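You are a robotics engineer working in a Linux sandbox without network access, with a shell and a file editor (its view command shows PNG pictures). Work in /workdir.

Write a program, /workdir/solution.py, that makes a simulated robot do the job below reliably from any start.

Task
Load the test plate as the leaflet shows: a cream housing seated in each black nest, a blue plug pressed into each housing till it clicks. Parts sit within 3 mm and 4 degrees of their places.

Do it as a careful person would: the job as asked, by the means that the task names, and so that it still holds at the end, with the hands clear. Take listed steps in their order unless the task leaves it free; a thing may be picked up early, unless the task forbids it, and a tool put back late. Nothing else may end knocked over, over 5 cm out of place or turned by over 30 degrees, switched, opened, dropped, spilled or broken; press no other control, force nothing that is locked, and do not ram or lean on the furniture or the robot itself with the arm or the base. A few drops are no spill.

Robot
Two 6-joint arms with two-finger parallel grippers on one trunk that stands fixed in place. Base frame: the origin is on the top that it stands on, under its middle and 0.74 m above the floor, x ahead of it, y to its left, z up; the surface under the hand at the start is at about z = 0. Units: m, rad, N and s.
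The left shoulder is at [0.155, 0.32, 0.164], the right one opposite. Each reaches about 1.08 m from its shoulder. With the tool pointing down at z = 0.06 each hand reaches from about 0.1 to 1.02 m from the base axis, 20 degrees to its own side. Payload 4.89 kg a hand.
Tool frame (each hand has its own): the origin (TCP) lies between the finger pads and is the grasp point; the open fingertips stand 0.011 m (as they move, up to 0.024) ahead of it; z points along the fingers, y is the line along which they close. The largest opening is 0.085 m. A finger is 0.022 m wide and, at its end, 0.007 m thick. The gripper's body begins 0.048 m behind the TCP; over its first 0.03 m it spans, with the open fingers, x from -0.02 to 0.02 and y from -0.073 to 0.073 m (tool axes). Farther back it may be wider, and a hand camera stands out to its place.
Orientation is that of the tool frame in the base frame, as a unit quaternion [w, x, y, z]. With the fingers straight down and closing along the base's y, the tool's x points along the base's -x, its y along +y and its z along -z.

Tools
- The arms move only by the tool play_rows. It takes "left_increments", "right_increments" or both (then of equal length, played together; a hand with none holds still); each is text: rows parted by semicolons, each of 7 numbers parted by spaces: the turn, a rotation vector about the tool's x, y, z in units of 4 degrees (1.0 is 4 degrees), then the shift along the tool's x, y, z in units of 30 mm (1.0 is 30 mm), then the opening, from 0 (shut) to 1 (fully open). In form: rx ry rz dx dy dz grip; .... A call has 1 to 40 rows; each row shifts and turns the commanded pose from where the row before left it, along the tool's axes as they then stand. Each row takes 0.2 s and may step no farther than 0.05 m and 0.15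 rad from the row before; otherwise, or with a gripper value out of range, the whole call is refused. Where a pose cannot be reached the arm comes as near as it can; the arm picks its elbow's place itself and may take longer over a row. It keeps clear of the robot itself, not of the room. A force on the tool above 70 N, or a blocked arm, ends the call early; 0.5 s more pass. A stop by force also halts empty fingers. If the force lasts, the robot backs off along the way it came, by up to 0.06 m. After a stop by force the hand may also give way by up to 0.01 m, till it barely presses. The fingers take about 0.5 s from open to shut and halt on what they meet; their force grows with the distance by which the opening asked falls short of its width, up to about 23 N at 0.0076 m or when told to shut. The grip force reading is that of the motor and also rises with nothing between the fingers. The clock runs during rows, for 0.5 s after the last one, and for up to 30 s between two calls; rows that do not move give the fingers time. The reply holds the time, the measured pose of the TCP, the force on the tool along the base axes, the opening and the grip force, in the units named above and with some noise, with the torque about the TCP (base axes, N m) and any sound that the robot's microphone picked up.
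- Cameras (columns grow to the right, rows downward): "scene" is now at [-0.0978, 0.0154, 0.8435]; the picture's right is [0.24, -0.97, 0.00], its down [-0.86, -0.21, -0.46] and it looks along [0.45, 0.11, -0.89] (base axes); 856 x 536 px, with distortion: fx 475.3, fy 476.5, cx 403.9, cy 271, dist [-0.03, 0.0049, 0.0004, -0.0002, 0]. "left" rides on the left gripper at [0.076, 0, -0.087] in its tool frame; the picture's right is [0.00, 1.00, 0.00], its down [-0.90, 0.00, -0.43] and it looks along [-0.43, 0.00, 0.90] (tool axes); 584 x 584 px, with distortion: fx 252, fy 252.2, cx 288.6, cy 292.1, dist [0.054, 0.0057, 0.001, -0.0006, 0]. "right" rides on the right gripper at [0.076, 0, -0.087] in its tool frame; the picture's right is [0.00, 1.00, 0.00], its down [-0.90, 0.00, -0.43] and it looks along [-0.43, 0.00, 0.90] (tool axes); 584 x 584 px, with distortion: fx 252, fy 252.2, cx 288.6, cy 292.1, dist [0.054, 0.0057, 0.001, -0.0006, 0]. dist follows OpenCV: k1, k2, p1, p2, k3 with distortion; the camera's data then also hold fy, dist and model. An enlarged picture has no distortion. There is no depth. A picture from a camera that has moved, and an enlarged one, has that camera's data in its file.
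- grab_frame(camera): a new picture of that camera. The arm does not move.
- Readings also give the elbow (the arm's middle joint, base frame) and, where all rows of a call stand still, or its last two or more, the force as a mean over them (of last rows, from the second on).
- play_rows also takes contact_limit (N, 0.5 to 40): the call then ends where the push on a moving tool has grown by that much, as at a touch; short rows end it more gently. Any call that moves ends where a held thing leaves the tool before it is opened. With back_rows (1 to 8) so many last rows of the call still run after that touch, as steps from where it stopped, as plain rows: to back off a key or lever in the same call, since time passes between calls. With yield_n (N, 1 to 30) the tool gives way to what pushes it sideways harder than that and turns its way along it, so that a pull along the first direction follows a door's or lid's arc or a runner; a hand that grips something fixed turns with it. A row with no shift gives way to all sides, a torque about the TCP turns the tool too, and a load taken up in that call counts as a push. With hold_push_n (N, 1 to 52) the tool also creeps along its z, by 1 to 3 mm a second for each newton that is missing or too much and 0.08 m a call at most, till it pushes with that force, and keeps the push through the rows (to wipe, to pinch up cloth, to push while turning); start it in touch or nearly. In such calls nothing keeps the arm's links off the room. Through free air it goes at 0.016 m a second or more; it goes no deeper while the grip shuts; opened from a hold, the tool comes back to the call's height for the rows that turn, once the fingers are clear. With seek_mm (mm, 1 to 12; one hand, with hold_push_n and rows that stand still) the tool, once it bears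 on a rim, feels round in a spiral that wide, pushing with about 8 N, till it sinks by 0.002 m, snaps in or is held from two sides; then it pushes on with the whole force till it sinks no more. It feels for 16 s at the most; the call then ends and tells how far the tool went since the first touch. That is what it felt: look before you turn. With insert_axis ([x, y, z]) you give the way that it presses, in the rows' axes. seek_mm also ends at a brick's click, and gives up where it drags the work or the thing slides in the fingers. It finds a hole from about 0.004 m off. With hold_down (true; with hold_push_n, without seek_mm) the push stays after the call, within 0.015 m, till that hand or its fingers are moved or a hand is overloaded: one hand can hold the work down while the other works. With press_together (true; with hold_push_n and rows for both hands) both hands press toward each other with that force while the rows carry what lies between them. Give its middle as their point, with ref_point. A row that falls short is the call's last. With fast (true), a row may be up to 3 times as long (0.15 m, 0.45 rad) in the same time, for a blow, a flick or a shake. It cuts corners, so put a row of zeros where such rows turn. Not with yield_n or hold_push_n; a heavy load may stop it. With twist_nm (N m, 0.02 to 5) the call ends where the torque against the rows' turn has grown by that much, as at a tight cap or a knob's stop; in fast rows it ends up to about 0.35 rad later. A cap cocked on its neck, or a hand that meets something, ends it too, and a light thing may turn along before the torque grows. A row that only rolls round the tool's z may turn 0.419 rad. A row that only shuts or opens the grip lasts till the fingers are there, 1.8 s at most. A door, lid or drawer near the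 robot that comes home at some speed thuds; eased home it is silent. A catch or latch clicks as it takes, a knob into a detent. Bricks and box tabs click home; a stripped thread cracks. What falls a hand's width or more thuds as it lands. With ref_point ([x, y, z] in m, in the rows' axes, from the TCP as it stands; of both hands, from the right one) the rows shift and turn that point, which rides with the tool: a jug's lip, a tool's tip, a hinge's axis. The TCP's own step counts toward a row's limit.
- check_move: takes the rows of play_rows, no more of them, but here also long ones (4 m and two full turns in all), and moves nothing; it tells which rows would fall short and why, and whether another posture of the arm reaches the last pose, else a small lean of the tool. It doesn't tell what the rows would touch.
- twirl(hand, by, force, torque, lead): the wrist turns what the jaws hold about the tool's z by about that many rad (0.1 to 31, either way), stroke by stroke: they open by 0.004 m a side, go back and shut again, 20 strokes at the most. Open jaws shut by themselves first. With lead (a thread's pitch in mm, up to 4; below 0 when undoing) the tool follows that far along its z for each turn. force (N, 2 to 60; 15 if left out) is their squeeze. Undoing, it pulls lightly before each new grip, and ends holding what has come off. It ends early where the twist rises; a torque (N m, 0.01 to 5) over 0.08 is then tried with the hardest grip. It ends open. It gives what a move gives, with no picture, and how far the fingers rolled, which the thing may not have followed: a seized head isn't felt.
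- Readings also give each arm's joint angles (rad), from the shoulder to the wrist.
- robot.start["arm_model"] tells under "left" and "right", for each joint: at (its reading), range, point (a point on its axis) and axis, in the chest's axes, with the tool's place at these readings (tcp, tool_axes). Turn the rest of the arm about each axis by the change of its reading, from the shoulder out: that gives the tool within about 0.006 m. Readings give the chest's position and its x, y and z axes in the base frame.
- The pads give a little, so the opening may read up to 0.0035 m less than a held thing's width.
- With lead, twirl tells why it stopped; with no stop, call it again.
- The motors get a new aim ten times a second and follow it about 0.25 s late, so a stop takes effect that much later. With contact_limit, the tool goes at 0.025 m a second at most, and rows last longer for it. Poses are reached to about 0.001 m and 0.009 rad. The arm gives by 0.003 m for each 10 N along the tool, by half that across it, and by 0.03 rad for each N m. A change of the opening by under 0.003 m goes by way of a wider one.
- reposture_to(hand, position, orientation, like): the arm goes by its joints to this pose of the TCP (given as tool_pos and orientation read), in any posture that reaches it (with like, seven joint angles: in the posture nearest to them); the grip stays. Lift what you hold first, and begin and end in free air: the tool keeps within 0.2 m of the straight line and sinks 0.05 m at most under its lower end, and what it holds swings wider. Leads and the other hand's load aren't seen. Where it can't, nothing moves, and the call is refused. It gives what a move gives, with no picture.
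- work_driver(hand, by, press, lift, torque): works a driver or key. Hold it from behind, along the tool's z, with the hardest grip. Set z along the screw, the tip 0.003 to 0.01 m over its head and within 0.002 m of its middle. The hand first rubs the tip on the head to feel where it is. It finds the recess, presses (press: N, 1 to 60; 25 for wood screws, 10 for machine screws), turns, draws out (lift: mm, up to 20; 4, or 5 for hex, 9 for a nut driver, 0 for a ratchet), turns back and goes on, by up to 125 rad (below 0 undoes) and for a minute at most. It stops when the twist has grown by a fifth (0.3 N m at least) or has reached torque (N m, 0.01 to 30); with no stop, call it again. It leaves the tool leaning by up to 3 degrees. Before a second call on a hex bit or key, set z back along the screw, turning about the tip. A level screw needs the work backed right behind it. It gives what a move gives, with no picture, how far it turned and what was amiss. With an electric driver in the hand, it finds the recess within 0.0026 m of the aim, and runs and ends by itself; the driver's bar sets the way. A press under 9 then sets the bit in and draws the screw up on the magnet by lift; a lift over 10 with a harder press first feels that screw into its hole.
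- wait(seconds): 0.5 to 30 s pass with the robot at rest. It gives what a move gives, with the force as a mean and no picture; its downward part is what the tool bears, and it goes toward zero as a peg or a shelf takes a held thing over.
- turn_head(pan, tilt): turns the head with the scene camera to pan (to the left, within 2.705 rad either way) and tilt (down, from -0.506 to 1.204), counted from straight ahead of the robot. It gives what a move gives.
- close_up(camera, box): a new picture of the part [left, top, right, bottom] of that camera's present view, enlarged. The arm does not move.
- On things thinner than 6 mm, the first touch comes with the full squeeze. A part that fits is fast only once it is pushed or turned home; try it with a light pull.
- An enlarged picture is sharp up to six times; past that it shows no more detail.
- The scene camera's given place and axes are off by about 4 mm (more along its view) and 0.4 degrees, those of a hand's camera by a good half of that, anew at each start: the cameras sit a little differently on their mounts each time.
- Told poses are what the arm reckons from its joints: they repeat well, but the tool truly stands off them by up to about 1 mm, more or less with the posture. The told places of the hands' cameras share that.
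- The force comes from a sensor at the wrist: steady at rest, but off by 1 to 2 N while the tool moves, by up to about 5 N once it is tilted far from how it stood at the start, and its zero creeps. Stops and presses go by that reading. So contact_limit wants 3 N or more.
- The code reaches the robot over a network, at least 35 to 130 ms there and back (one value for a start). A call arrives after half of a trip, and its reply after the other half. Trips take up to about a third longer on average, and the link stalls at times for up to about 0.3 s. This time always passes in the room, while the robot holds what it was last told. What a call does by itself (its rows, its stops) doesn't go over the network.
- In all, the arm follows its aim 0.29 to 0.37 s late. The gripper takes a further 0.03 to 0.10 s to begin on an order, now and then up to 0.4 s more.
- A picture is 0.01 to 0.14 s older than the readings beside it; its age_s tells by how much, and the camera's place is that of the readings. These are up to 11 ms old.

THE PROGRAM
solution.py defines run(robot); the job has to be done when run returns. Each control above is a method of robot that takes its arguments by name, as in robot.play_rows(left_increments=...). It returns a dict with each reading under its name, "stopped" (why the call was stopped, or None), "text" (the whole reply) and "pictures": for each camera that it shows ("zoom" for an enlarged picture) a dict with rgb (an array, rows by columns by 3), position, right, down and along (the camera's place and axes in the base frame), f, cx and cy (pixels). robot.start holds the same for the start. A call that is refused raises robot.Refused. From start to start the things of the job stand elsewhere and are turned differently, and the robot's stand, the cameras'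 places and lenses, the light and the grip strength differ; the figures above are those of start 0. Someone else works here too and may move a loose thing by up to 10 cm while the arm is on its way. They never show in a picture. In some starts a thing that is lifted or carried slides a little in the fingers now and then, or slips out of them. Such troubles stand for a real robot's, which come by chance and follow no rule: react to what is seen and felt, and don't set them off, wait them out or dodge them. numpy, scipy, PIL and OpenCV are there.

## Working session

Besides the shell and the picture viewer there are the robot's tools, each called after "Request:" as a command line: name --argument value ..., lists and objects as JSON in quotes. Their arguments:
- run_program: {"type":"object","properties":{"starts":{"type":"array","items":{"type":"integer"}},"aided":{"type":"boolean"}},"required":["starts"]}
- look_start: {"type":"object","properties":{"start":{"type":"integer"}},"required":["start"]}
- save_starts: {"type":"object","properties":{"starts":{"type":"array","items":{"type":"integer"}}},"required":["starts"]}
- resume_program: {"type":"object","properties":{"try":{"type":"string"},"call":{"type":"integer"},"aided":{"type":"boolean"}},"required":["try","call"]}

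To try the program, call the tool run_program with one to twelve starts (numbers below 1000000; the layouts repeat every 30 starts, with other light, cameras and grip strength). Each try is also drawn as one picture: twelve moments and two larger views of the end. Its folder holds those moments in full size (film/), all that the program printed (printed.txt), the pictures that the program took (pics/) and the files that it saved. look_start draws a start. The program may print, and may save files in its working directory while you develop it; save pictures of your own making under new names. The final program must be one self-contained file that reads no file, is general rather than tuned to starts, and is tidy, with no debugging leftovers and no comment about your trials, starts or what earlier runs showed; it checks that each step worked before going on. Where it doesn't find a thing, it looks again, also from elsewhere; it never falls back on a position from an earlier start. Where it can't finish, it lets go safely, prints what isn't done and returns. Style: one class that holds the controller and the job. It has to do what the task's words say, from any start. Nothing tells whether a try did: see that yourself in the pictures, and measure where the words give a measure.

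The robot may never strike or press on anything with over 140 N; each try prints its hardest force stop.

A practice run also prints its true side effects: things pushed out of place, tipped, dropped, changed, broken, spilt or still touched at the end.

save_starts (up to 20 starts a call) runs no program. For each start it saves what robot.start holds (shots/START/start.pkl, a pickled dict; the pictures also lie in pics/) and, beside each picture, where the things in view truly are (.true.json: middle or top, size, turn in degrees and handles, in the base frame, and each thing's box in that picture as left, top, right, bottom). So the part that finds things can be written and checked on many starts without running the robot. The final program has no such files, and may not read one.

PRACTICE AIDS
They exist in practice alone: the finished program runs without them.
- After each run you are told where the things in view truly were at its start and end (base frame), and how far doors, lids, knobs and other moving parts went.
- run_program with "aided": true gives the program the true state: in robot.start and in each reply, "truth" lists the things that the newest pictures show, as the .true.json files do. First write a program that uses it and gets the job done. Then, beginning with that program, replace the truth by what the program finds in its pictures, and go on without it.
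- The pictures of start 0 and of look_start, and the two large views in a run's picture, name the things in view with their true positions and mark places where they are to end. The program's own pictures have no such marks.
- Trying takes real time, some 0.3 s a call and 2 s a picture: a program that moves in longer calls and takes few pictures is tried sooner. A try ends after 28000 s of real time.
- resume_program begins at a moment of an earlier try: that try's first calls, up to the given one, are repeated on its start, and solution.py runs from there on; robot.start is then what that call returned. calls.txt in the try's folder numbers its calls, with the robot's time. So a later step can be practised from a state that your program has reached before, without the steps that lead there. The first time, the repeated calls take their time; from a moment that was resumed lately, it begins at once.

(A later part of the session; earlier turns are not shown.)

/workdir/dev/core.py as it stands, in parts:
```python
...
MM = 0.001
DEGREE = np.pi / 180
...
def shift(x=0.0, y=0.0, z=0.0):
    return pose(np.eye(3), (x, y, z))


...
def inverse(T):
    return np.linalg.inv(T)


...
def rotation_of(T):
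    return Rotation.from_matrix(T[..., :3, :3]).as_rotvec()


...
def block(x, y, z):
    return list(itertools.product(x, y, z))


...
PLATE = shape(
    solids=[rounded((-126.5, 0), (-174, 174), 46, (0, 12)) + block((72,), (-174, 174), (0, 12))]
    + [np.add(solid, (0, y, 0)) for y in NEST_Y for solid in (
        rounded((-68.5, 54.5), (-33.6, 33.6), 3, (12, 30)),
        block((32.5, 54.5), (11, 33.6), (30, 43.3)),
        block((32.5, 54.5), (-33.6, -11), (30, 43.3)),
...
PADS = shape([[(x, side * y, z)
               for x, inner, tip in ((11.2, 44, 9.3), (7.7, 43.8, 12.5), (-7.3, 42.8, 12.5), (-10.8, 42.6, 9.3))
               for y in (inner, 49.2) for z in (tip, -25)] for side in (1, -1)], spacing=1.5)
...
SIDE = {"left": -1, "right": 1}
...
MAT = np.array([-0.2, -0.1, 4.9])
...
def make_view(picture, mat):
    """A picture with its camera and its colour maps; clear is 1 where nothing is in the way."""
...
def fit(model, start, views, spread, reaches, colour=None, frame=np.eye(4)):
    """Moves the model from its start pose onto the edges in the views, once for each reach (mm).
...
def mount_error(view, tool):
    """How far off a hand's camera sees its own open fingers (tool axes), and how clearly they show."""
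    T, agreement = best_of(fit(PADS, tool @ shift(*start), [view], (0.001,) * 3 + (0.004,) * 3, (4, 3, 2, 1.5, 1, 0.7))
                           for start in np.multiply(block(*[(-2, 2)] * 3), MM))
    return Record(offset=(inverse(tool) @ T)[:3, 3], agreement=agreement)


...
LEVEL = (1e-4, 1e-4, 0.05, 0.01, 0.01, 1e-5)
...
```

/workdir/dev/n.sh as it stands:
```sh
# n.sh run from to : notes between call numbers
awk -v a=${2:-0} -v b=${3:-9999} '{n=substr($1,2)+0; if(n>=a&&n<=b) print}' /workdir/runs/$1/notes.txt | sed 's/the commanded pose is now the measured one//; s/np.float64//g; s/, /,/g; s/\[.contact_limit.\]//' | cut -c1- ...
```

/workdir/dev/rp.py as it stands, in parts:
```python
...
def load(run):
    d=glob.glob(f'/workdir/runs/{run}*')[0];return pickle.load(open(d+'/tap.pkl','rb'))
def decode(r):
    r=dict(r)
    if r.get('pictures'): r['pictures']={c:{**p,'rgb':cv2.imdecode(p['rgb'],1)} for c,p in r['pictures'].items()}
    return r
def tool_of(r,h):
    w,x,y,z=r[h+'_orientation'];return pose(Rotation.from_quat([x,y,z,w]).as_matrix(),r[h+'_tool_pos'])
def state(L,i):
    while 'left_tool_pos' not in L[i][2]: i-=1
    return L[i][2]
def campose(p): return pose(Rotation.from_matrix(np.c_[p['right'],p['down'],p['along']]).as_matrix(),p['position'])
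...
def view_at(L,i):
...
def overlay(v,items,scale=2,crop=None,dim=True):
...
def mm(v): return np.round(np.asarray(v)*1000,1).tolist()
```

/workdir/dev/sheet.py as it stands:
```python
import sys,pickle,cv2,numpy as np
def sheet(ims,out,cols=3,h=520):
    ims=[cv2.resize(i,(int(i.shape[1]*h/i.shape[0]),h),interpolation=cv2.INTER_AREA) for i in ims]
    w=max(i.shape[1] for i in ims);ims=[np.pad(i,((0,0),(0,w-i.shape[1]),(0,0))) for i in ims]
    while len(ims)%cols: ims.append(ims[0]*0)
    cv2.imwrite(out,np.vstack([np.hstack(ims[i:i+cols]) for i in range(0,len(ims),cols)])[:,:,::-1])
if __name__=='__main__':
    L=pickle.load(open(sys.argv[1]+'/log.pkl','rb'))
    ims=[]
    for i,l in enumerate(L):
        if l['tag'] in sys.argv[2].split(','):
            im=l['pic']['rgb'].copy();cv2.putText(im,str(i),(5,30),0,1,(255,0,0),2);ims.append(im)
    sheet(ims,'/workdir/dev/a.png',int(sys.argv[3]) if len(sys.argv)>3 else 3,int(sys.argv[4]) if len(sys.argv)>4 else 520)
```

Request:
run_program --starts '[48,49,55,56,57,75,82,71]' --aided true

```text
start 48: the program ran to its end; ended at 362 s after 145 calls; force stops 0; side effects: none; picture: runs/029_start48/film.png
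truly, at the start (base frame, m): valve housing middle [0.153, 0.168, 0.052], turned -113.0 degrees; valve housing middle [0.356, 0.414, 0.06], turned -91.0 degrees; valve housing middle [0.453, 0.412, 0.06], turned -91.0 degrees; test plug middle [0.108, 0.002, 0.013], turned -40.0 degrees; test plug middle [0.195, -0.051, 0.013], turned 9.0 degrees; test plug middle [0.147, -0.127, 0.013], turned -7.0 degrees; leaflet middle [0.607, 0.042, 0.133], turned -83.0 degrees; pocket tray middle [0.356, 0.413, 0.011], turned -91.0 degrees; plug tray middle [0.328, -0.135, 0.006], turned -90.0 degrees; retaining cap middle [0.388, -0.273, 0.012], turned 90.0 degrees; retaining cap middle [0.318, -0.273, 0.012], turned 90.0 degrees
truly, at the end (base frame, m): valve housing middle [0.336, 0.226, 0.083], turned 180.0 degrees; valve housing middle [0.335, 0.113, 0.083], turned 180.0 degrees; valve housing middle [0.335, 0.003, 0.083], turned 180.0 degrees; test plug middle [0.341, 0.226, 0.116], turned -40.0 degrees; test plug middle [0.34, 0.003, 0.116], turned 32.0 degrees; test plug middle [0.34, 0.113, 0.116], turned 60.0 degrees
setback: the plug hasn't stayed in its place

start 49: the program ran to its end; ended at 380 s after 124 calls; force stops 0; side effects: none; picture: runs/029_start49/film.png
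truly, at the start (base frame, m): valve housing middle [0.208, 0.702, 0.06], turned -91.0 degrees; valve housing middle [0.305, 0.7, 0.06], turned -91.0 degrees; valve housing middle [0.402, 0.698, 0.06], turned -91.0 degrees; test plug middle [0.33, 0.226, 0.015], turned -120.0 degrees; test plug middle [0.208, 0.27, 0.013], turned 77.0 degrees; test plug middle [0.492, 0.23, 0.013], turned -101.0 degrees; retaining cap middle [0.388, 0.027, 0.012], turned 90.0 degrees; diaphragm middle [0.388, -0.04, 0.012], turned 90.0 degrees; retaining cap middle [0.318, 0.027, 0.012], turned 90.0 degrees; diaphragm middle [0.318, -0.04, 0.012], turned 90.0 degrees; plunger middle [0.388, -0.12, 0.018], turned 90.0 degrees; diaphragm tray middle [0.318, -0.005, 0.005], turned -90.0 degrees; plunger middle [0.318, -0.12, 0.018], turned 90.0 degrees; retaining cap middle [0.248, 0.027, 0.012], turned 90.0 degrees; diaphragm middle [0.248, -0.04, 0.012], turned 90.0 degrees; plunger holder middle [0.318, -0.12, 0.007], turned -90.0 degrees
truly, at the end (base frame, m): valve housing middle [0.336, 0.416, 0.083], turned 180.0 degrees; valve housing middle [0.335, 0.526, 0.083], turned 180.0 degrees; test plug middle [0.33, 0.226, 0.015], turned -120.0 degrees; test plug middle [0.208, 0.27, 0.013], turned 77.0 degrees; test plug middle [0.492, 0.23, 0.013], turned -101.0 degrees
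not done: no housing in nest 3
not done: no plug in nest 1
not done: no plug in nest 2
not done: no plug in nest 3

start 55: the program ran to its end; ended at 363 s after 145 calls; force stops 0; side effects: none; picture: runs/029_start55/film.png
truly, at the start (base frame, m): valve housing middle [0.113, 0.654, 0.057], turned -136.0 degrees; valve housing middle [0.305, 0.717, 0.06], turned -97.0 degrees; valve housing middle [0.401, 0.706, 0.06], turned -97.0 degrees; test plug middle [0.162, 0.338, 0.013], turned 11.0 degrees; test plug middle [0.448, 0.4, 0.013], turned 169.0 degrees; test plug middle [0.196, 0.26, 0.013], turned -36.0 degrees; retaining cap middle [0.388, 0.027, 0.012], turned 90.0 degrees; retaining cap middle [0.318, 0.027, 0.012], turned 90.0 degrees; diaphragm middle [0.388, -0.04, 0.012], turned 90.0 degrees; diaphragm middle [0.318, -0.04, 0.012], turned 90.0 degrees; diaphragm tray middle [0.318, -0.005, 0.005], turned -90.0 degrees; retaining cap middle [0.248, 0.027, 0.012], turned 90.0 degrees; plunger middle [0.388, -0.12, 0.018], turned 90.0 degrees; plunger middle [0.318, -0.12, 0.018], turned 90.0 degrees; plug tray middle [0.328, 0.165, 0.006], turned -90.0 degrees; diaphragm middle [0.248, -0.04, 0.012], turned 90.0 degrees
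truly, at the end (base frame, m): valve housing middle [0.335, 0.525, 0.083], turned 180.0 degrees; valve housing middle [0.333, 0.415, 0.083], turned 179.0 degrees; valve housing middle [0.334, 0.304, 0.083], turned -180.0 degrees; test plug middle [0.338, 0.415, 0.116], turned -125.0 degrees; test plug middle [0.34, 0.525, 0.116], turned 168.0 degrees; test plug middle [0.339, 0.304, 0.116], turned -12.0 degrees
setback: the plug isn't held as it should be

start 56: the program ran to its end; ended at 77 s after 28 calls; force stops 0; side effects: none; picture: runs/029_start56/film.png
truly, at the start (base frame, m): valve housing middle [0.256, 0.42, 0.06], turned -90.0 degrees; valve housing middle [0.353, 0.42, 0.06], turned -90.0 degrees; valve housing middle [0.2, 0.24, 0.052], turned -94.0 degrees; test plug middle [0.441, 0.048, 0.015], turned 176.0 degrees; test plug middle [0.507, -0.147, 0.013], turned -49.0 degrees; test plug middle [0.14, 0.07, 0.013], turned 106.0 degrees; pocket tray middle [0.353, 0.418, 0.011], turned -90.0 degrees; leaflet middle [0.632, 0.15, 0.133], turned -90.0 degrees; plug tray middle [0.328, -0.135, 0.006], turned -90.0 degrees; retaining cap middle [0.388, -0.273, 0.012], turned 90.0 degrees; retaining cap middle [0.318, -0.273, 0.012], turned 90.0 degrees
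truly, at the end (base frame, m): valve housing middle [0.256, 0.42, 0.06], turned -90.0 degrees; valve housing middle [0.353, 0.42, 0.06], turned -90.0 degrees; valve housing middle [0.2, 0.24, 0.052], turned -94.0 degrees; test plug middle [0.441, 0.048, 0.015], turned 176.0 degrees; test plug middle [0.507, -0.147, 0.013], turned -49.0 degrees; test plug middle [0.14, 0.07, 0.013], turned 106.0 degrees
can't go on: the plate can't be made out
not done: no housing in nest 1
not done: no housing in nest 2
not done: no housing in nest 3
not done: no plug in nest 1
not done: no plug in nest 2
not done: no plug in nest 3

start 57: the program ran to its end; ended at 335 s after 139 calls; force stops 0; side effects: none; picture: runs/029_start57/film.png
truly, at the start (base frame, m): valve housing middle [0.192, 0.217, 0.052], turned 99.0 degrees; valve housing middle [0.365, 0.414, 0.06], turned -85.0 degrees; valve housing middle [0.461, 0.423, 0.06], turned -85.0 degrees; test plug middle [0.345, -0.169, 0.017], turned 136.0 degrees; test plug middle [0.324, -0.099, 0.015], turned 39.0 degrees; test plug middle [0.098, -0.088, 0.013], turned 25.0 degrees; leaflet middle [0.615, 0.065, 0.133], turned -85.0 degrees; plug tray middle [0.371, -0.148, 0.006], turned -84.0 degrees; pocket tray middle [0.365, 0.413, 0.011], turned -85.0 degrees
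truly, at the end (base frame, m): valve housing middle [0.335, 0.227, 0.083], turned 180.0 degrees; valve housing middle [0.335, 0.005, 0.083], turned 180.0 degrees; valve housing middle [0.335, 0.117, 0.083], turned -180.0 degrees; test plug middle [0.34, 0.005, 0.116], turned 159.0 degrees; test plug middle [0.34, 0.227, 0.116], turned 84.0 degrees; test plug middle [0.34, 0.117, 0.116], turned 25.0 degrees

start 75: the program ran to its end; ended at 459 s after 166 calls; force stops 0; side effects: none; picture: runs/029_start75/film.png
truly, at the start (base frame, m): valve housing middle [0.16, 0.643, 0.06], turned -86.0 degrees; valve housing middle [0.534, 0.706, 0.052], turned 32.0 degrees; valve housing middle [0.412, 0.369, 0.052], turned -83.0 degrees; test plug middle [0.071, 0.201, 0.013], turned -25.0 degrees; test plug middle [0.431, 0.165, 0.013], turned 106.0 degrees; test plug middle [0.091, 0.134, 0.013], turned 60.0 degrees; pocket tray middle [0.257, 0.648, 0.011], turned -86.0 degrees; retaining cap middle [0.338, -0.023, 0.012], turned 90.0 degrees; diaphragm middle [0.338, -0.09, 0.012], turned 90.0 degrees; retaining cap middle [0.268, -0.023, 0.012], turned 90.0 degrees
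truly, at the end (base frame, m): valve housing middle [0.286, 0.475, 0.083], turned -180.0 degrees; valve housing middle [0.285, 0.366, 0.083], turned 180.0 degrees; valve housing middle [0.283, 0.253, 0.083], turned 180.0 degrees; test plug middle [0.291, 0.475, 0.116], turned 22.0 degrees; test plug middle [0.288, 0.253, 0.116], turned 106.0 degrees; test plug middle [0.29, 0.366, 0.116], turned 129.0 degrees
setback: the housing has slipped out

start 82: the program ran to its end; ended at 416 s after 160 calls; force stops 0; side effects: none; picture: runs/029_start82/film.png
truly, at the start (base frame, m): valve housing middle [0.107, 0.637, 0.06], turned -81.0 degrees; valve housing middle [0.203, 0.652, 0.06], turned -81.0 degrees; valve housing middle [0.299, 0.667, 0.06], turned -81.0 degrees; test plug middle [0.405, 0.392, 0.013], turned -114.0 degrees; test plug middle [0.121, 0.139, 0.013], turned -38.0 degrees; test plug middle [0.116, 0.261, 0.013], turned 8.0 degrees; retaining cap middle [0.338, -0.023, 0.012], turned 90.0 degrees; retaining cap middle [0.268, -0.023, 0.012], turned 90.0 degrees; plug tray middle [0.278, 0.115, 0.006], turned -90.0 degrees; diaphragm middle [0.338, -0.09, 0.012], turned 90.0 degrees; diaphragm tray middle [0.268, -0.055, 0.005], turned -90.0 degrees; diaphragm middle [0.268, -0.09, 0.012], turned 90.0 degrees; retaining cap middle [0.198, -0.023, 0.012], turned 90.0 degrees; plunger middle [0.338, -0.17, 0.018], turned 90.0 degrees; diaphragm middle [0.198, -0.09, 0.012], turned 90.0 degrees; plunger middle [0.268, -0.17, 0.018], turned 90.0 degrees
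truly, at the end (base frame, m): valve housing middle [0.285, 0.255, 0.083], turned -180.0 degrees; valve housing middle [0.285, 0.475, 0.083], turned -180.0 degrees; valve housing middle [0.285, 0.366, 0.083], turned 180.0 degrees; test plug middle [0.29, 0.366, 0.116], turned -92.0 degrees; test plug middle [0.291, 0.475, 0.116], turned 29.0 degrees; test plug middle [0.29, 0.255, 0.116], turned 53.0 degrees

start 71: the program ran to its end; ended at 483 s after 189 calls; force stops 0; side effects: none; picture: runs/029_start71/film.png
truly, at the start (base frame, m): valve housing middle [0.166, 0.596, 0.052], turned -3.0 degrees; valve housing middle [0.342, 0.727, 0.06], turned -89.0 degrees; valve housing middle [0.439, 0.729, 0.06], turned -89.0 degrees; test plug middle [0.043, 0.304, 0.013], turned -173.0 degrees; test plug middle [0.169, 0.287, 0.013], turned -142.0 degrees; test plug middle [0.2, 0.135, 0.013], turned 154.0 degrees; retaining cap middle [0.388, 0.027, 0.012], turned 90.0 degrees; retaining cap middle [0.318, 0.027, 0.012], turned 90.0 degrees; diaphragm middle [0.388, -0.04, 0.012], turned 90.0 degrees; diaphragm tray middle [0.318, -0.005, 0.005], turned -90.0 degrees; diaphragm middle [0.318, -0.04, 0.012], turned 90.0 degrees; retaining cap middle [0.248, 0.027, 0.012], turned 90.0 degrees; plug tray middle [0.328, 0.165, 0.006], turned -90.0 degrees; plunger middle [0.388, -0.12, 0.018], turned 90.0 degrees; diaphragm middle [0.248, -0.04, 0.012], turned 90.0 degrees; plunger middle [0.318, -0.12, 0.018], turned 90.0 degrees
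truly, at the end (base frame, m): valve housing middle [0.335, 0.526, 0.083], turned -180.0 degrees; valve housing middle [0.335, 0.415, 0.083], turned 180.0 degrees; valve housing middle [0.332, 0.304, 0.083], turned 180.0 degrees; test plug middle [0.34, 0.415, 0.116], turned 98.0 degrees; test plug middle [0.337, 0.304, 0.116], turned -142.0 degrees; test plug middle [0.34, 0.526, 0.116], turned -148.0 degrees
setback: the housing has slipped out
setback: the plug isn't held as it should be
setback: the plug isn't held as it should be
setback: the plug isn't held as it should be
```

```bash
cd /workdir/dev; for r in 48 49 56; do echo == $r; sh n.sh 029_start$r 0 9999 170 | head -${N:-48}; done
```

```text
== 48
[18 t42] plate [357.7,113.6,-0.0] 0.1 True leaflet [510.0,30.8,0.3]
[18 t42] mounts {'left': ([3.6,-2.1,1.8],(0.8)),'right': ([0.3,0.2,2.7],(0.79))}
[18 t42] identify [0.38,0.39,0.36,0.46,0.47,0.46]
[18 t42] found housing[151.4,167.2,45.9] y-112.4 t1.9 | err[-1.6,-0.8,-6.1] y-113.0 t0
[18 t42] found housing[355.7,416.3,54.9] y-91.4 t0.7 | err[-0.3,2.3,-5.1] y-91.0 t0
[18 t42] found housing[452.1,411.6,49.3] y-91.2 t1.0 | err[-0.9,-0.4,-10.7] y-91.0 t0
[18 t42] found plug[104.7,0.1,4.4] y1.0 t4.4 | err[-3.3,-1.9,-8.6] y-40.0 t0
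[18 t42] found plug[145.9,-129.5,6.8] y0.2 t3.7 | err[-1.1,-2.5,-6.2] y-7.0 t0
[18 t42] found plug[193.4,-52.8,5.2] y-0.3 t2.6 | err[-1.6,-1.8,-7.8] y9.0 t0
[21 t63] plate [353.5,114.6,-0.0] 0.1 True leaflet [510.4,29.6,0.7]
[21 t63] mounts {'left': ([3.6,-2.1,1.8],(0.8)),'right': ([0.3,0.2,2.7],(0.79))}
[21 t63] MOVE right housing [152.9,166.4] > 0 [333.8,224.6] cost 0.33 lean 2 g4 13.7s
[26 t86] again housing[152.4,167.5,52.4] y-112.9 t0.3 | err[-0.6,-0.5,0.4] y-113.0 t0 ([0.49],[])
[29 t96]   grip 0.049
[33 t102] held housing[319.5,225.6,137.3] y-179.7 t0.9 | err[-0.5,-0.4,-1.7] y-180.0 t1 0.73 moved [-1.0,0.1,1.6] [-0.2 -0.4  0. ]
[33 t102] plate [354.1,115.3] 0.16 [0.78]
[36 t112]   stop left [0.4,1.0,3.3] [-0.2,-0.2,0.7] [] 
[40 t117] plate [353.8,115.2] 0.12 [0.69]
[40 t117] place housing[333.3,226.0,83.2] y180.0 t0.0 | err[-1.7,0.0,0.2] y180.0 t0 [0.53] 0.96
[40 t117] MOVE left housing [355.1,416.7] > 1 [334.3,115.2] cost 0.41 lean 1 g4 7.2s
[45 t136] again housing[356.7,413.0,60.5] y-91.7 t0.7 | err[0.7,-1.0,0.5] y-91.0 t0 ([0.46],[])
[48 t145]   grip 0.049
[52 t155] held housing[320.1,115.6,136.6] y180.0 t0.1 | err[-0.9,-0.4,-0.4] y-180.0 t0 0.75 moved [-0.6,-0.2,0.6] [0.1 0.  0.1]
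[52 t155] plate [354.1,113.0] -0.03 [0.76]
[55 t164]   stop left [-0.5,-0.3,4.3] [0.0,-0.4,0.5] [] 
[59 t169] plate [354.3,112.9] 0.03 [0.68]
[59 t169] place housing[333.4,112.0,83.2] y-180.0 t0.0 | err[-1.6,-1.0,0.2] y-180.0 t0 [0.58] 0.99
[59 t169] MOVE left housing [451.2,411.6] > 2 [334.8,2.9] cost 0.19 lean 1 g4 2.7s
[62 t177] again housing[453.8,410.1,60.3] y-91.5 t0.5 | err[0.8,-1.9,0.3] y-91.0 t0 ([0.52],[])
[65 t186]   grip 0.049
[69 t198] held housing[323.1,1.9,125.1] y-179.8 t3.4 | err[-0.9,-1.1,0.1] y-180.0 t4 0.75 moved [1.8,-0.2,13.6] [0.2 3.5 0. ]
[69 t198] plate [354.0,112.8] -0.02 [0.79]
[72 t208]   stop left [0.2,-0.3,4.2] [0.7,-0.2,1.1] [] 
[76 t213] plate [353.9,112.8] 0.07 [0.61]
[76 t213] place housing[333.6,2.1,83.2] y180.0 t0.0 | err[-1.4,-0.9,0.2] y-180.0 t0 [0.58] 0.99
[76 t213] MOVE right plug [103.7,0.2] > 0 [338.2,226.0] cost 0.97 lean 15 g436 13.7s
[82 t239] again plug[108.1,1.9,14.7] y1.0 t4.2 | err[0.1,-0.1,1.7] y-40.0 t0 ([0.56],[]) ([0.78],[])
[85 t246]   grip 0.018
[89 t254] plate [355.5,115.8] 0.24 [0.67]
[89 t254] place housing[335.5,227.2,83.2] y-179.7 t0.0 | err[0.5,1.2,0.2] y180.0 t0 [0.34] 0.9
[90 t254] held plug[335.6,227.4,167.9] y-179.8 t4.5 | err[-2.4,0.4,-1.1] y-41.0 t4 0.93 moved [-0.7,-0.3,2.1] [-0.2  4.9  0. ]
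[93 t263]   ran left [-0.7,-0.1,6.6] [-2.6,-2.8,14.6] ['heard: snap'] 
[97 t268] plate [354.9,115.6] 0.14 [0.63]
[97 t268] place plug[340.7,226.6,116.5] y-179.7 t0.0 | err[-0.3,0.6,0.5] y-40.0 t0 [0.54] 0.65
[97 t268] RECOVER RuntimeError: the plug hasn't stayed in its place
[105 t284] again plug[339.7,224.7,116.7] y-179.7 t0.0 | err[-1.3,-1.3,0.7] y-40.0 t0 ([0.67],[]) ([0.76],[])
[105 t284] MOVE left plug [145.2,-130.0] > 1 [338.3,112.0] cost 0.41 lean 4 g707 3.5s
[110 t294] again plug[146.1,-127.3,14.0] y0.3 t0.0 | err[-0.9,-0.3,1.0] y-7.0 t0 ([0.55],[]) ([0.74],[])
== 49
[18 t43] plate [361.7,417.4,0.0] -1.6 False leaflet [500.0,523.0,-0.3]
[18 t43] mounts {'left': ([-0.7,1.2,4.9],(0.75)),'right': ([0.5,-2.4,0.6],(0.82))}
[18 t43] identify [0.31,0.33,0.31,0.5,0.45,0.46]
[18 t43] found housing[206.6,701.1,57.5] y-92.6 t3.2 | err[-1.4,-0.9,-2.5] y-91.0 t0
[18 t43] found housing[300.3,696.7,52.5] y-89.5 t177.7 | err[-4.7,-3.3,-7.5] y-91.0 t0
[18 t43] found housing[402.3,697.3,56.6] y-92.5 t0.2 | err[0.3,-0.7,-3.4] y-91.0 t0
[18 t43] found plug[494.3,230.7,12.5] y-0.0 t1.7 | err[2.3,0.7,-0.5] y-101.0 t0
[18 t43] found plug[332.6,228.8,13.3] y-0.3 t6.9 | err[2.6,2.8,-1.7] y-120.0 t11
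[18 t43] found plug[211.0,273.1,12.9] y-0.3 t2.2 | err[3.0,3.1,-0.1] y77.0 t0
[21 t67] plate [358.1,416.5,-0.0] -0.4 True leaflet [499.9,528.2,-0.1]
[21 t67] mounts {'left': ([-0.7,1.2,4.9],(0.75)),'right': ([0.5,-2.4,0.6],(0.82))}
[25 t72] again plug[332.0,228.8,15.0] y-0.3 t6.3 | err[2.0,2.8,-0.0] y-120.0 t11 ([0.58],[]) ([0.75],[])
[30 t82] again plug[209.3,270.4,14.0] y-0.3 t0.0 | err[1.3,0.4,1.0] y77.0 t0 ([0.58],[]) ([0.87],[])
[30 t82] MOVE left housing [298.2,696.9] > None [56.9,756.9] cost 2.91 lean 30 g70 15.6s
[34 t104] again housing[305.7,700.2,59.6] y-91.0 t0.9 | err[0.7,0.2,-0.4] y-91.0 t0 ([0.33],[0.53,0.34,0.29])
[37 t110] again housing[306.2,703.9,59.4] y-90.9 t1.9 | err[1.2,3.9,-0.6] y-91.0 t0 ([0.32],[0.39,0.39,0.2])
[40 t123]   grip 0.0519
[44 t134] held housing[25.7,725.7,101.9] y44.5 t96.0 | err[0.7,0.7,-2.1] y45.0 t96 0.71 moved [-4.7,0.2,8.7] [-0.2 -6.2 -0.1]
[46 t143]   stop left [-0.3,0.6,4.7] [0.4,-0.6,1.7] [] 
[50 t148] again housing[20.6,720.7,72.0] y92.4 t90.1 | err[1.6,0.7,-2.0] y-134.0 t90 ([0.4],[0.4,0.4,0.25])
[50 t148] MOVE left housing [57.3,757.8] > None [96.9,816.9] cost 0.67 lean 0 g95 16.5s
[54 t177] again housing[23.0,722.7,71.9] y33.6 t92.3 | err[4.0,2.7,-2.1] y-134.0 t90 ([0.44],[])
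[57 t186]   grip 0.02
[61 t191] held housing[62.6,784.6,112.5] y45.7 t92.2 | err[1.6,1.6,-1.5] y55.0 t92 0.52 moved [-1.3,-4.9,-1.2] [ 2.1 -0.1  0.6]
[63 t200]   stop left [-0.1,-0.2,4.8] [-0.5,0.4,0.5] [] 
[67 t204] again housing[56.5,778.5,69.6] y25.6 t90.5 | err[0.5,1.5,-4.4] y-106.0 t90 ([0.46],[])
[67 t204] MOVE left housing [93.0,815.8] > None [136.9,756.9] cost 0.57 lean 1 g95 19.5s
[70 t228] again housing[59.6,779.4,72.9] y45.3 t92.4 | err[3.6,2.4,-1.1] y-106.0 t90 ([0.27],[0.23,0.23,0.19])
[73 t240]   grip 0.02
[77 t245] held housing[100.2,719.9,113.6] y4.1 t90.2 | err[-0.8,-3.1,-0.4] y33.0 t92 0.5 moved [0.0,0.0,0.0] [ 0. -0.  0.]
[79 t255]   stop left [-0.1,0.4,8.2] [0.0,-0.3,-0.9] [] 
[83 t259] again housing[101.1,722.6,71.9] y36.1 t92.1 | err[3.1,2.6,-2.1] y-134.0 t90 ([0.41],[])
[83 t259] MOVE left housing [402.2,697.4] > 0 [339.3,526.6] cost 0.21 lean 0 g4 7.9s
[87 t274] again housing[404.0,696.2,59.0] y-90.7 t0.6 | err[1.0,-0.8,-1.0] y-91.0 t0 ([0.48],[])
[90 t284]   grip 0.0491
[94 t291] held housing[325.2,527.2,108.5] y179.7 t0.4 | err[-0.8,0.2,-1.5] y180.0 t0 0.72 moved [-1.5,-0.1,28.9] [ 0.1 -0.5 -0.2]
[94 t291] plate [354.4,415.8] -0.12 [0.73]
[97 t300]   stop left [-0.4,0.3,2.8] [-0.3,0.1,0.1] [] 
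[101 t305] plate [354.5,415.3] -0.04 [0.64]
[101 t305] place housing[334.0,526.1,83.2] y179.7 t0.0 | err[-1.0,0.1,0.2] y180.0 t0 [0.49] 0.83
[101 t305] MOVE left housing [203.9,700.2] > 1 [335.0,415.3] cost 0.46 lean 3 g4 4.5s
[104 t314] again housing[210.6,700.2,58.6] y-90.8 t1.2 | err[1.6,0.2,-1.4] y-91.0 t0 ([0.43],[])
[107 t324]   grip 0.0489
[111 t334] held housing[319.8,415.4,137.0] y179.9 t0.5 | err[-1.2,-0.6,-3.0] y-180.0 t1 0.78 moved [1.2,0.1,1.7] [-0.1  0.8  0.2]
[111 t334] plate [354.6,415.7] -0.19 [0.69]
[114 t343]   stop left [0.4,0.6,1.5] [-0.4,0.2,-0.2] [] 
[118 t348] plate [354.7,415.1] -0.15 [0.65]
[118 t348] place housing[334.4,416.2,83.2] y179.9 t0.0 | err[-1.6,0.2,0.2] y180.0 t0 [0.54] 0.98
== 56
[18 t43] plate [357.8,114.0,-0.0] -0.0 False leaflet [536.5,148.1,-0.1]
[18 t43] mounts {'left': ([-1.8,2.5,4.8],(0.7)),'right': ([0.0,0.0,0.0],0.6)}
[18 t43] identify [0.27,0.28,0.28,0.53,0.35,0.29]
[18 t43] found housing[198.3,241.9,49.6] y-97.5 t2.1 | err[-1.7,1.9,-2.4] y-94.0 t0
[18 t43] found housing[352.7,421.3,61.6] y-90.8 t4.3 | err[-0.3,1.3,1.6] y-90.0 t0
[18 t43] found housing[252.7,418.4,56.8] y-89.7 t3.3 | err[-3.3,-1.6,-3.2] y-90.0 t0
[18 t43] found plug[511.0,-152.7,13.0] y-0.0 t1.8 | err[4.0,-5.7,-0.0] y-49.0 t0
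[18 t43] found plug[444.8,46.9,12.9] y0.1 t4.8 | err[3.8,-1.1,-2.1] y176.0 t11
[18 t43] found plug[134.6,68.5,8.4] y0.1 t5.3 | err[-5.4,-1.5,-4.6] y106.0 t0
[21 t63] plate [353.9,116.0,0.0] 0.0 False leaflet [539.4,144.9,-0.0]
[21 t63] mounts {'left': ([-1.8,2.5,4.8],(0.7)),'right': ([1.4,1.1,-2.5],(0.64))}
[24 t67] plate [355.6,114.4,0.0] 0.0 False leaflet [539.2,145.5,0.2]
[24 t67] mounts {'left': ([-1.8,2.5,4.8],(0.7)),'right': ([1.6,0.9,-2.6],(0.64))}
[27 t71] plate [355.6,114.4,0.0] 0.0 False leaflet [539.2,145.6,0.2]
[27 t71] mounts {'left': ([-1.8,2.5,4.8],(0.7)),'right': ([1.6,0.8,-2.5],(0.65))}
```

```bash
cd /workdir/dev; sh n.sh 029_start49 118 9999 170; echo; grep -B4 -A4 "isn't held" ../runs/029_start55/notes.txt | cut -c1-200; echo; sh n.sh 029_start71 60 9999 170 | grep -v "plate \["; cat > x.py <<'EOF'
from rp import *
L=load('029_start56');ims=[]
for i in range(28):
    if L[i][0]=='grab_frame':
        v=view_at(L,i);print(i,v.cam,round(fit(PLATE,shift(.3545,.1148),[v],LEVEL,(6,4,3,2,2,1.5))[1],2))
        if i>=18: ims.append(v.rgb)
cv2.imwrite('/tmp/s.png',np.hstack(ims[:3])[...,::-1])
EOF
python x.py
```

```text
[118 t348] plate [354.7,415.1] -0.15 [0.65]
[118 t348] place housing[334.4,416.2,83.2] y179.9 t0.0 | err[-1.6,0.2,0.2] y180.0 t0 [0.54] 0.98
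[118 t348] NO MOVE
[123 t366] again plug[491.0,230.8,14.0] y-0.0 t0.0 | err[-1.0,0.8,1.0] y-101.0 t0 ([0.63],[]) ([0.78],[])
[123 t366] NO MOVE

[94 t254] place plug[340.4, 524.6, 116.5] y179.5 t0.0 | err[0.4, -0.4, 0.5] y168.0 t0 [0.59] 0.88
[94 t254] MOVE right plug [160.0, 343.0] > 1 [340.0, 415.0] cost 1.00 lean 13 g220 5.5s
[100 t275] again plug[161.6, 338.0, 14.0] y-0.1 t0.0 | err[-0.4, -0.0, 1.0] y11.0 t0 ([0.55], []) ([0.78], [])
[103 t281]   grip 0.0
[103 t281] RECOVER RuntimeError: the plug isn't held as it should be
[105 t286] MOVE right plug [161.6, 338.0] > 1 [340.0, 415.0] cost 0.82 lean 11 g328 4.0s
[110 t294] again plug[161.9, 337.8, 14.0] y-0.1 t0.0 | err[-0.1, -0.2, 1.0] y11.0 t0 ([0.56], []) ([0.76], [])
[113 t302]   grip 0.0177
[117 t311] plate [355.5, 414.8] 0.13 [0.59]

[63 t199] again housing[341.9,715.5,69.1] y-90.0 t7.3 | err[-0.1,-2.5,0.1] y-90.0 t7 ([0.32],[0.29,0.29,0.25])
[66 t212]   grip 0.0493
[70 t221] held housing[320.7,414.0,125.9] y179.8 t3.5 | err[-1.3,-0.0,-2.1] y180.0 t4 0.78 moved [0.6,-0.2,11.2] [ 0.2  3.4 -0. ]
[73 t230]   stop left [0.6,-0.3,3.2] [-0.2,0.7,0.5] [] 
[77 t235] place housing[333.8,414.0,83.2] y179.4 t0.0 | err[-1.2,-1.0,0.2] y180.0 t0 [0.56] 0.99
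[77 t235] MOVE left housing [437.2,726.2] > 2 [334.2,304.4] cost 0.24 lean 2 g4 4.1s
[80 t244] again housing[438.9,726.7,59.4] y-89.2 t0.6 | err[-0.1,-2.3,-0.6] y-89.0 t0 ([0.34],[0.33,0.33,0.27])
[83 t257]   grip 0.0487
[87 t268] held housing[320.6,304.0,128.9] y179.7 t1.5 | err[-1.4,-0.0,-2.1] y180.0 t2 0.79 moved [-0.1,-0.2,7.1] [0.  1.8 0.1]
[90 t277]   stop left [-0.5,-0.1,2.7] [-0.3,0.3,0.1] [] 
[94 t282] place housing[332.6,303.3,83.2] y179.6 t0.0 | err[-1.4,-0.7,0.2] y180.0 t0 [0.6] 0.98
[94 t282] MOVE left plug [198.3,134.2] > 0 [340.0,525.9] cost 0.54 lean 6 g707 10.3s
[99 t298] again plug[199.5,135.4,14.0] y0.2 t0.0 | err[-0.5,0.4,1.0] y154.0 t0 ([0.54],[]) ([0.72],[])
[102 t305]   grip 0.018
[106 t315] place housing[334.4,525.2,83.2] y179.9 t0.0 | err[-1.6,-0.8,0.2] y-180.0 t0 [0.54] 0.91
[107 t315] held plug[338.6,526.3,168.6] y-179.8 t1.1 | err[-0.4,-0.7,-0.4] y-148.0 t1 0.94 moved [0.2,0.1,2.0] [0.1 0.6 0. ]
[110 t323]   stop left [0.6,0.2,6.3] [-0.5,0.0,-0.6] ['heard: snap'] 
[114 t328] place plug[339.3,525.1,116.5] y179.9 t0.0 | err[-0.7,-0.9,0.5] y-148.0 t0 [0.58] 0.9
[114 t328] MOVE right plug [48.2,302.2] > 1 [338.7,414.0] cost 1.14 lean 14 g112 5.3s
[120 t347] again plug[41.4,302.7,14.0] y-0.3 t0.0 | err[-1.6,-1.3,1.0] y-173.0 t0 ([0.56],[]) ([0.73],[])
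[123 t354]   grip 0.0
[123 t354] RECOVER RuntimeError: the plug isn't held as it should be
[125 t357] MOVE right plug [41.4,302.7] > 1 [338.7,414.0] cost 1.23 lean 22 g219 6.2s
[130 t368] again plug[41.6,299.3,15.0] y-0.4 t6.2 | err[-1.4,-4.7,2.0] y-173.0 t0 ([0.44],[]) ([0.63],[0.62,0.47,0.47])
[134 t373] again plug[43.6,299.7,14.8] y-0.1 t5.2 | err[0.6,-4.3,1.8] y-173.0 t0 ([0.55],[]) ([0.8],[])
[137 t379]   grip 0.0
[137 t379] RECOVER RuntimeError: the plug isn't held as it should be
[139 t384] MOVE right plug [43.2,300.8] > 1 [338.7,414.0] cost 1.14 lean 14 g112 4.5s
[144 t394] again plug[40.8,301.7,14.9] y-0.5 t5.7 | err[-2.2,-2.3,1.9] y-173.0 t0 ([0.54],[]) ([0.75],[])
[147 t400]   grip 0.0
[147 t400] RECOVER RuntimeError: the plug isn't held as it should be
[149 t405] MOVE right plug [41.7,302.5] > 1 [338.7,414.0] cost 1.26 lean 15 g220 5.3s
[154 t415] again plug[41.4,300.1,14.8] y-0.3 t5.4 | err[-1.6,-3.9,1.8] y-173.0 t0 ([0.47],[]) ([0.7],[0.69,0.44,0.44])
[157 t423]   grip 0.018
[161 t432] place housing[333.9,414.2,83.2] y179.8 t0.0 | err[-1.1,-0.8,0.2] y180.0 t0 [0.53] 0.99
[162 t432] held plug[340.6,414.2,169.6] y179.6 t5.0 | err[-1.4,0.2,1.6] y97.0 t5 0.87 moved [-0.6,0.5,1.8] [-0.1  5.3  0. ]
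[165 t440]   ran left [0.1,0.9,8.0] [-1.5,-2.4,13.7] ['heard: snap'] 
[169 t445] place plug[337.9,414.4,116.5] y179.8 t0.0 | err[-2.1,-0.6,0.5] y98.0 t0 [0.55] 0.86
[169 t445] MOVE right plug [168.2,279.9] > 2 [337.5,303.3] cost 0.22 lean 1 g5 1.6s
[173 t450] again plug[167.9,286.5,14.0] y-0.2 t0.0 | err[-1.1,-0.5,1.0] y-142.0 t0 ([0.56],[]) ([0.73],[])
[176 t458]   grip 0.018
[180 t465] place housing[332.0,303.2,83.2] y-179.8 t0.0 | err[-2.0,-0.8,0.2] y180.0 t0 [0.53] 0.97
[181 t465] held plug[339.7,303.8,165.8] y179.6 t3.4 | err[1.7,-0.2,-5.2] y-142.0 t0 0.88 moved [-1.8,0.1,5.7] [ 0.   3.4 -0. ]
[184 t473]   ran left [0.9,0.7,3.0] [1.0,-0.9,6.1] ['heard: snap'] 
[188 t478] place plug[335.1,303.7,116.5] y-179.8 t0.0 | err[-1.9,-0.3,0.5] y-142.0 t0 [0.56] 0.88
6 left 0.5
9 left 0.45
11 scene 0.63
15 right 0.57
18 right 0.39
21 right 0.32
24 right 0.31
27 right 0.32
```

View /tmp/s.png

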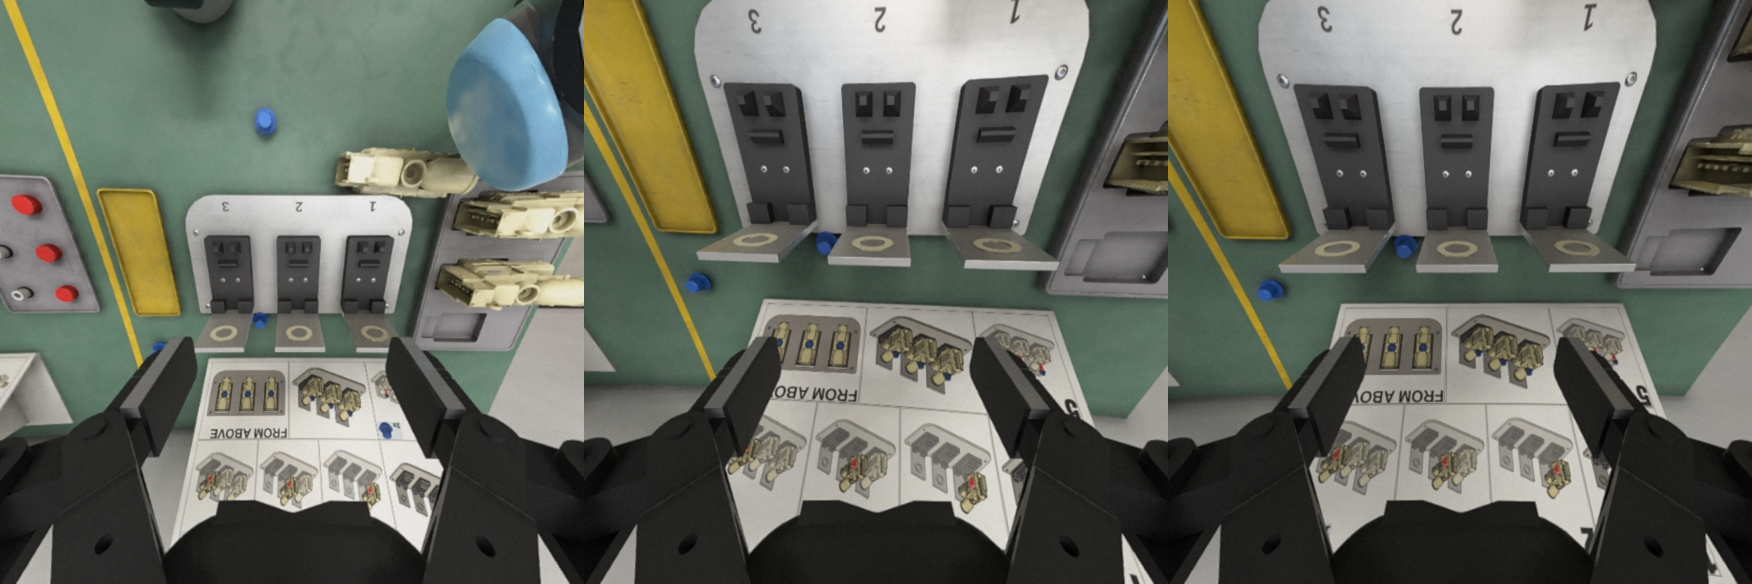

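```bash
cd /workdir/dev; cat > x.py <<'EOF'
from rp import *
L=load('029_start56');ims=[]
for i in (0,6,9,15,18,21,24,27):
  for h in SIDE:
    r=decode(L[i][2])
    if h not in r['pictures']: continue
    p=r['pictures'][h];told=inverse(tool_of(L[0][2],h))@campose(L[0][2]['pictures'][h]);T=campose(p)@inverse(told)
    v=make_view(p,MAT);v.rgb=p['rgb']
    m=mount_error(v,T)
    F=sorted([fit(PADS,T@shift(*s),[v],(0.001,)*3+(0.004,)*3,(4,3,2,1.5,1,.7)) for s in np.multiply(block((-4,0,4),(-4,0,4),(-8,-4,0,4,8)),MM)],key=lambda f:-f[1])
    G=fit(PADS,F[0][0],[v],(0.02,)*3+(0.004,)*3,(2,1.5,1,.7,.7))
    P=fit(PLATE,shift(.3545,.1148),[v],(.02,.02,.05,.01,.01,.01),(8,6,4,3,2,2,1.5))
    print(i,h,mm(m.offset),round(m.agreement,2),mm((inverse(T)@F[0][0])[:3,3]),round(F[0][1],2),'free',mm((inverse(T)@G[0])[:3,3]),np.round(rotation_of(inverse(T)@G[0])/DEGREE,2),round(G[1],2),'plate',mm(P[0][:3,3]),np.round(rotation_of(P[0])/DEGREE,2),round(P[1],2),state(L,i)[h+'_opening'])
    if i in (9,21): ims.append(overlay(v,[(PADS,T@shift(*m.offset),(255,0,0)),(PADS,F[0][0],(0,255,0))],3,None,False)[900:1500,200:1560])
cv2.imwrite('/tmp/s.png',np.vstack(ims)[...,::-1])
EOF
python x.py
```

```text
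0 left [-2.3, 2.2, 4.2] 0.69 [-2.2, 2.1, 5.3] 0.7 free [-2.4, 2.1, 5.4] [ 0.08 -0.07 -0.08] 0.7 plate [357.1, 116.8, -3.5] [-0.2   0.11  0.06] 0.56 0.0851
0 right [1.6, 0.9, -2.6] 0.6 [1.5, 0.9, -8.4] 0.83 free [1.5, 0.9, -8.5] [-0.08 -0.01  0.07] 0.84 plate [352.7, 116.3, 9.1] [0.05 0.16 0.04] 0.68 0.0851
6 left [-2.2, 2.2, 4.0] 0.67 [-2.1, 2.2, 6.3] 0.7 free [-2.2, 2.2, 5.9] [ 0.04 -0.02 -0.13] 0.71 plate [355.5, 112.0, -6.3] [-0.02  0.13  0.48] 0.49 0.0851
9 left [-2.2, 2.1, 4.7] 0.7 [-2.2, 2.1, 5.2] 0.72 free [-2.4, 2.0, 5.5] [ 0.02 -0.04  0.07] 0.72 plate [356.2, 114.5, -2.2] [ 0.22  0.69 -0.15] 0.47 0.0851
15 right [1.5, 0.9, -2.7] 0.61 [1.5, 0.9, -8.5] 0.83 free [1.5, 0.9, -8.5] [-0.05 -0.    0.08] 0.83 plate [358.9, 109.7, 8.6] [-0.11 -0.04  0.  ] 0.7 0.0851
18 right [1.6, 0.9, -2.5] 0.59 [1.5, 0.9, -8.5] 0.86 free [1.5, 1.0, -8.5] [-0.11 -0.01  0.08] 0.87 plate [352.2, 116.6, 8.4] [ 0.16  0.07 -0.02] 0.66 0.0851
21 right [1.5, 1.0, -2.5] 0.63 [1.5, 0.9, -8.5] 0.86 free [1.5, 0.9, -8.5] [-0.08 -0.01  0.02] 0.86 plate [352.5, 117.3, 8.1] [0.17 0.14 0.01] 0.7 0.0851
24 right [1.6, 1.0, -2.5] 0.64 [1.5, 0.9, -8.4] 0.83 free [1.5, 0.9, -8.4] [-0.1  -0.02  0.06] 0.84 plate [352.3, 116.4, 7.8] [0.18 0.1  0.05] 0.71 0.0851
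27 right [1.5, 0.9, -2.5] 0.65 [1.6, 0.9, -8.5] 0.83 free [1.5, 0.9, -8.5] [-0.11 -0.02  0.06] 0.84 plate [352.4, 116.2, 7.9] [0.18 0.12 0.05] 0.7 0.0851
```

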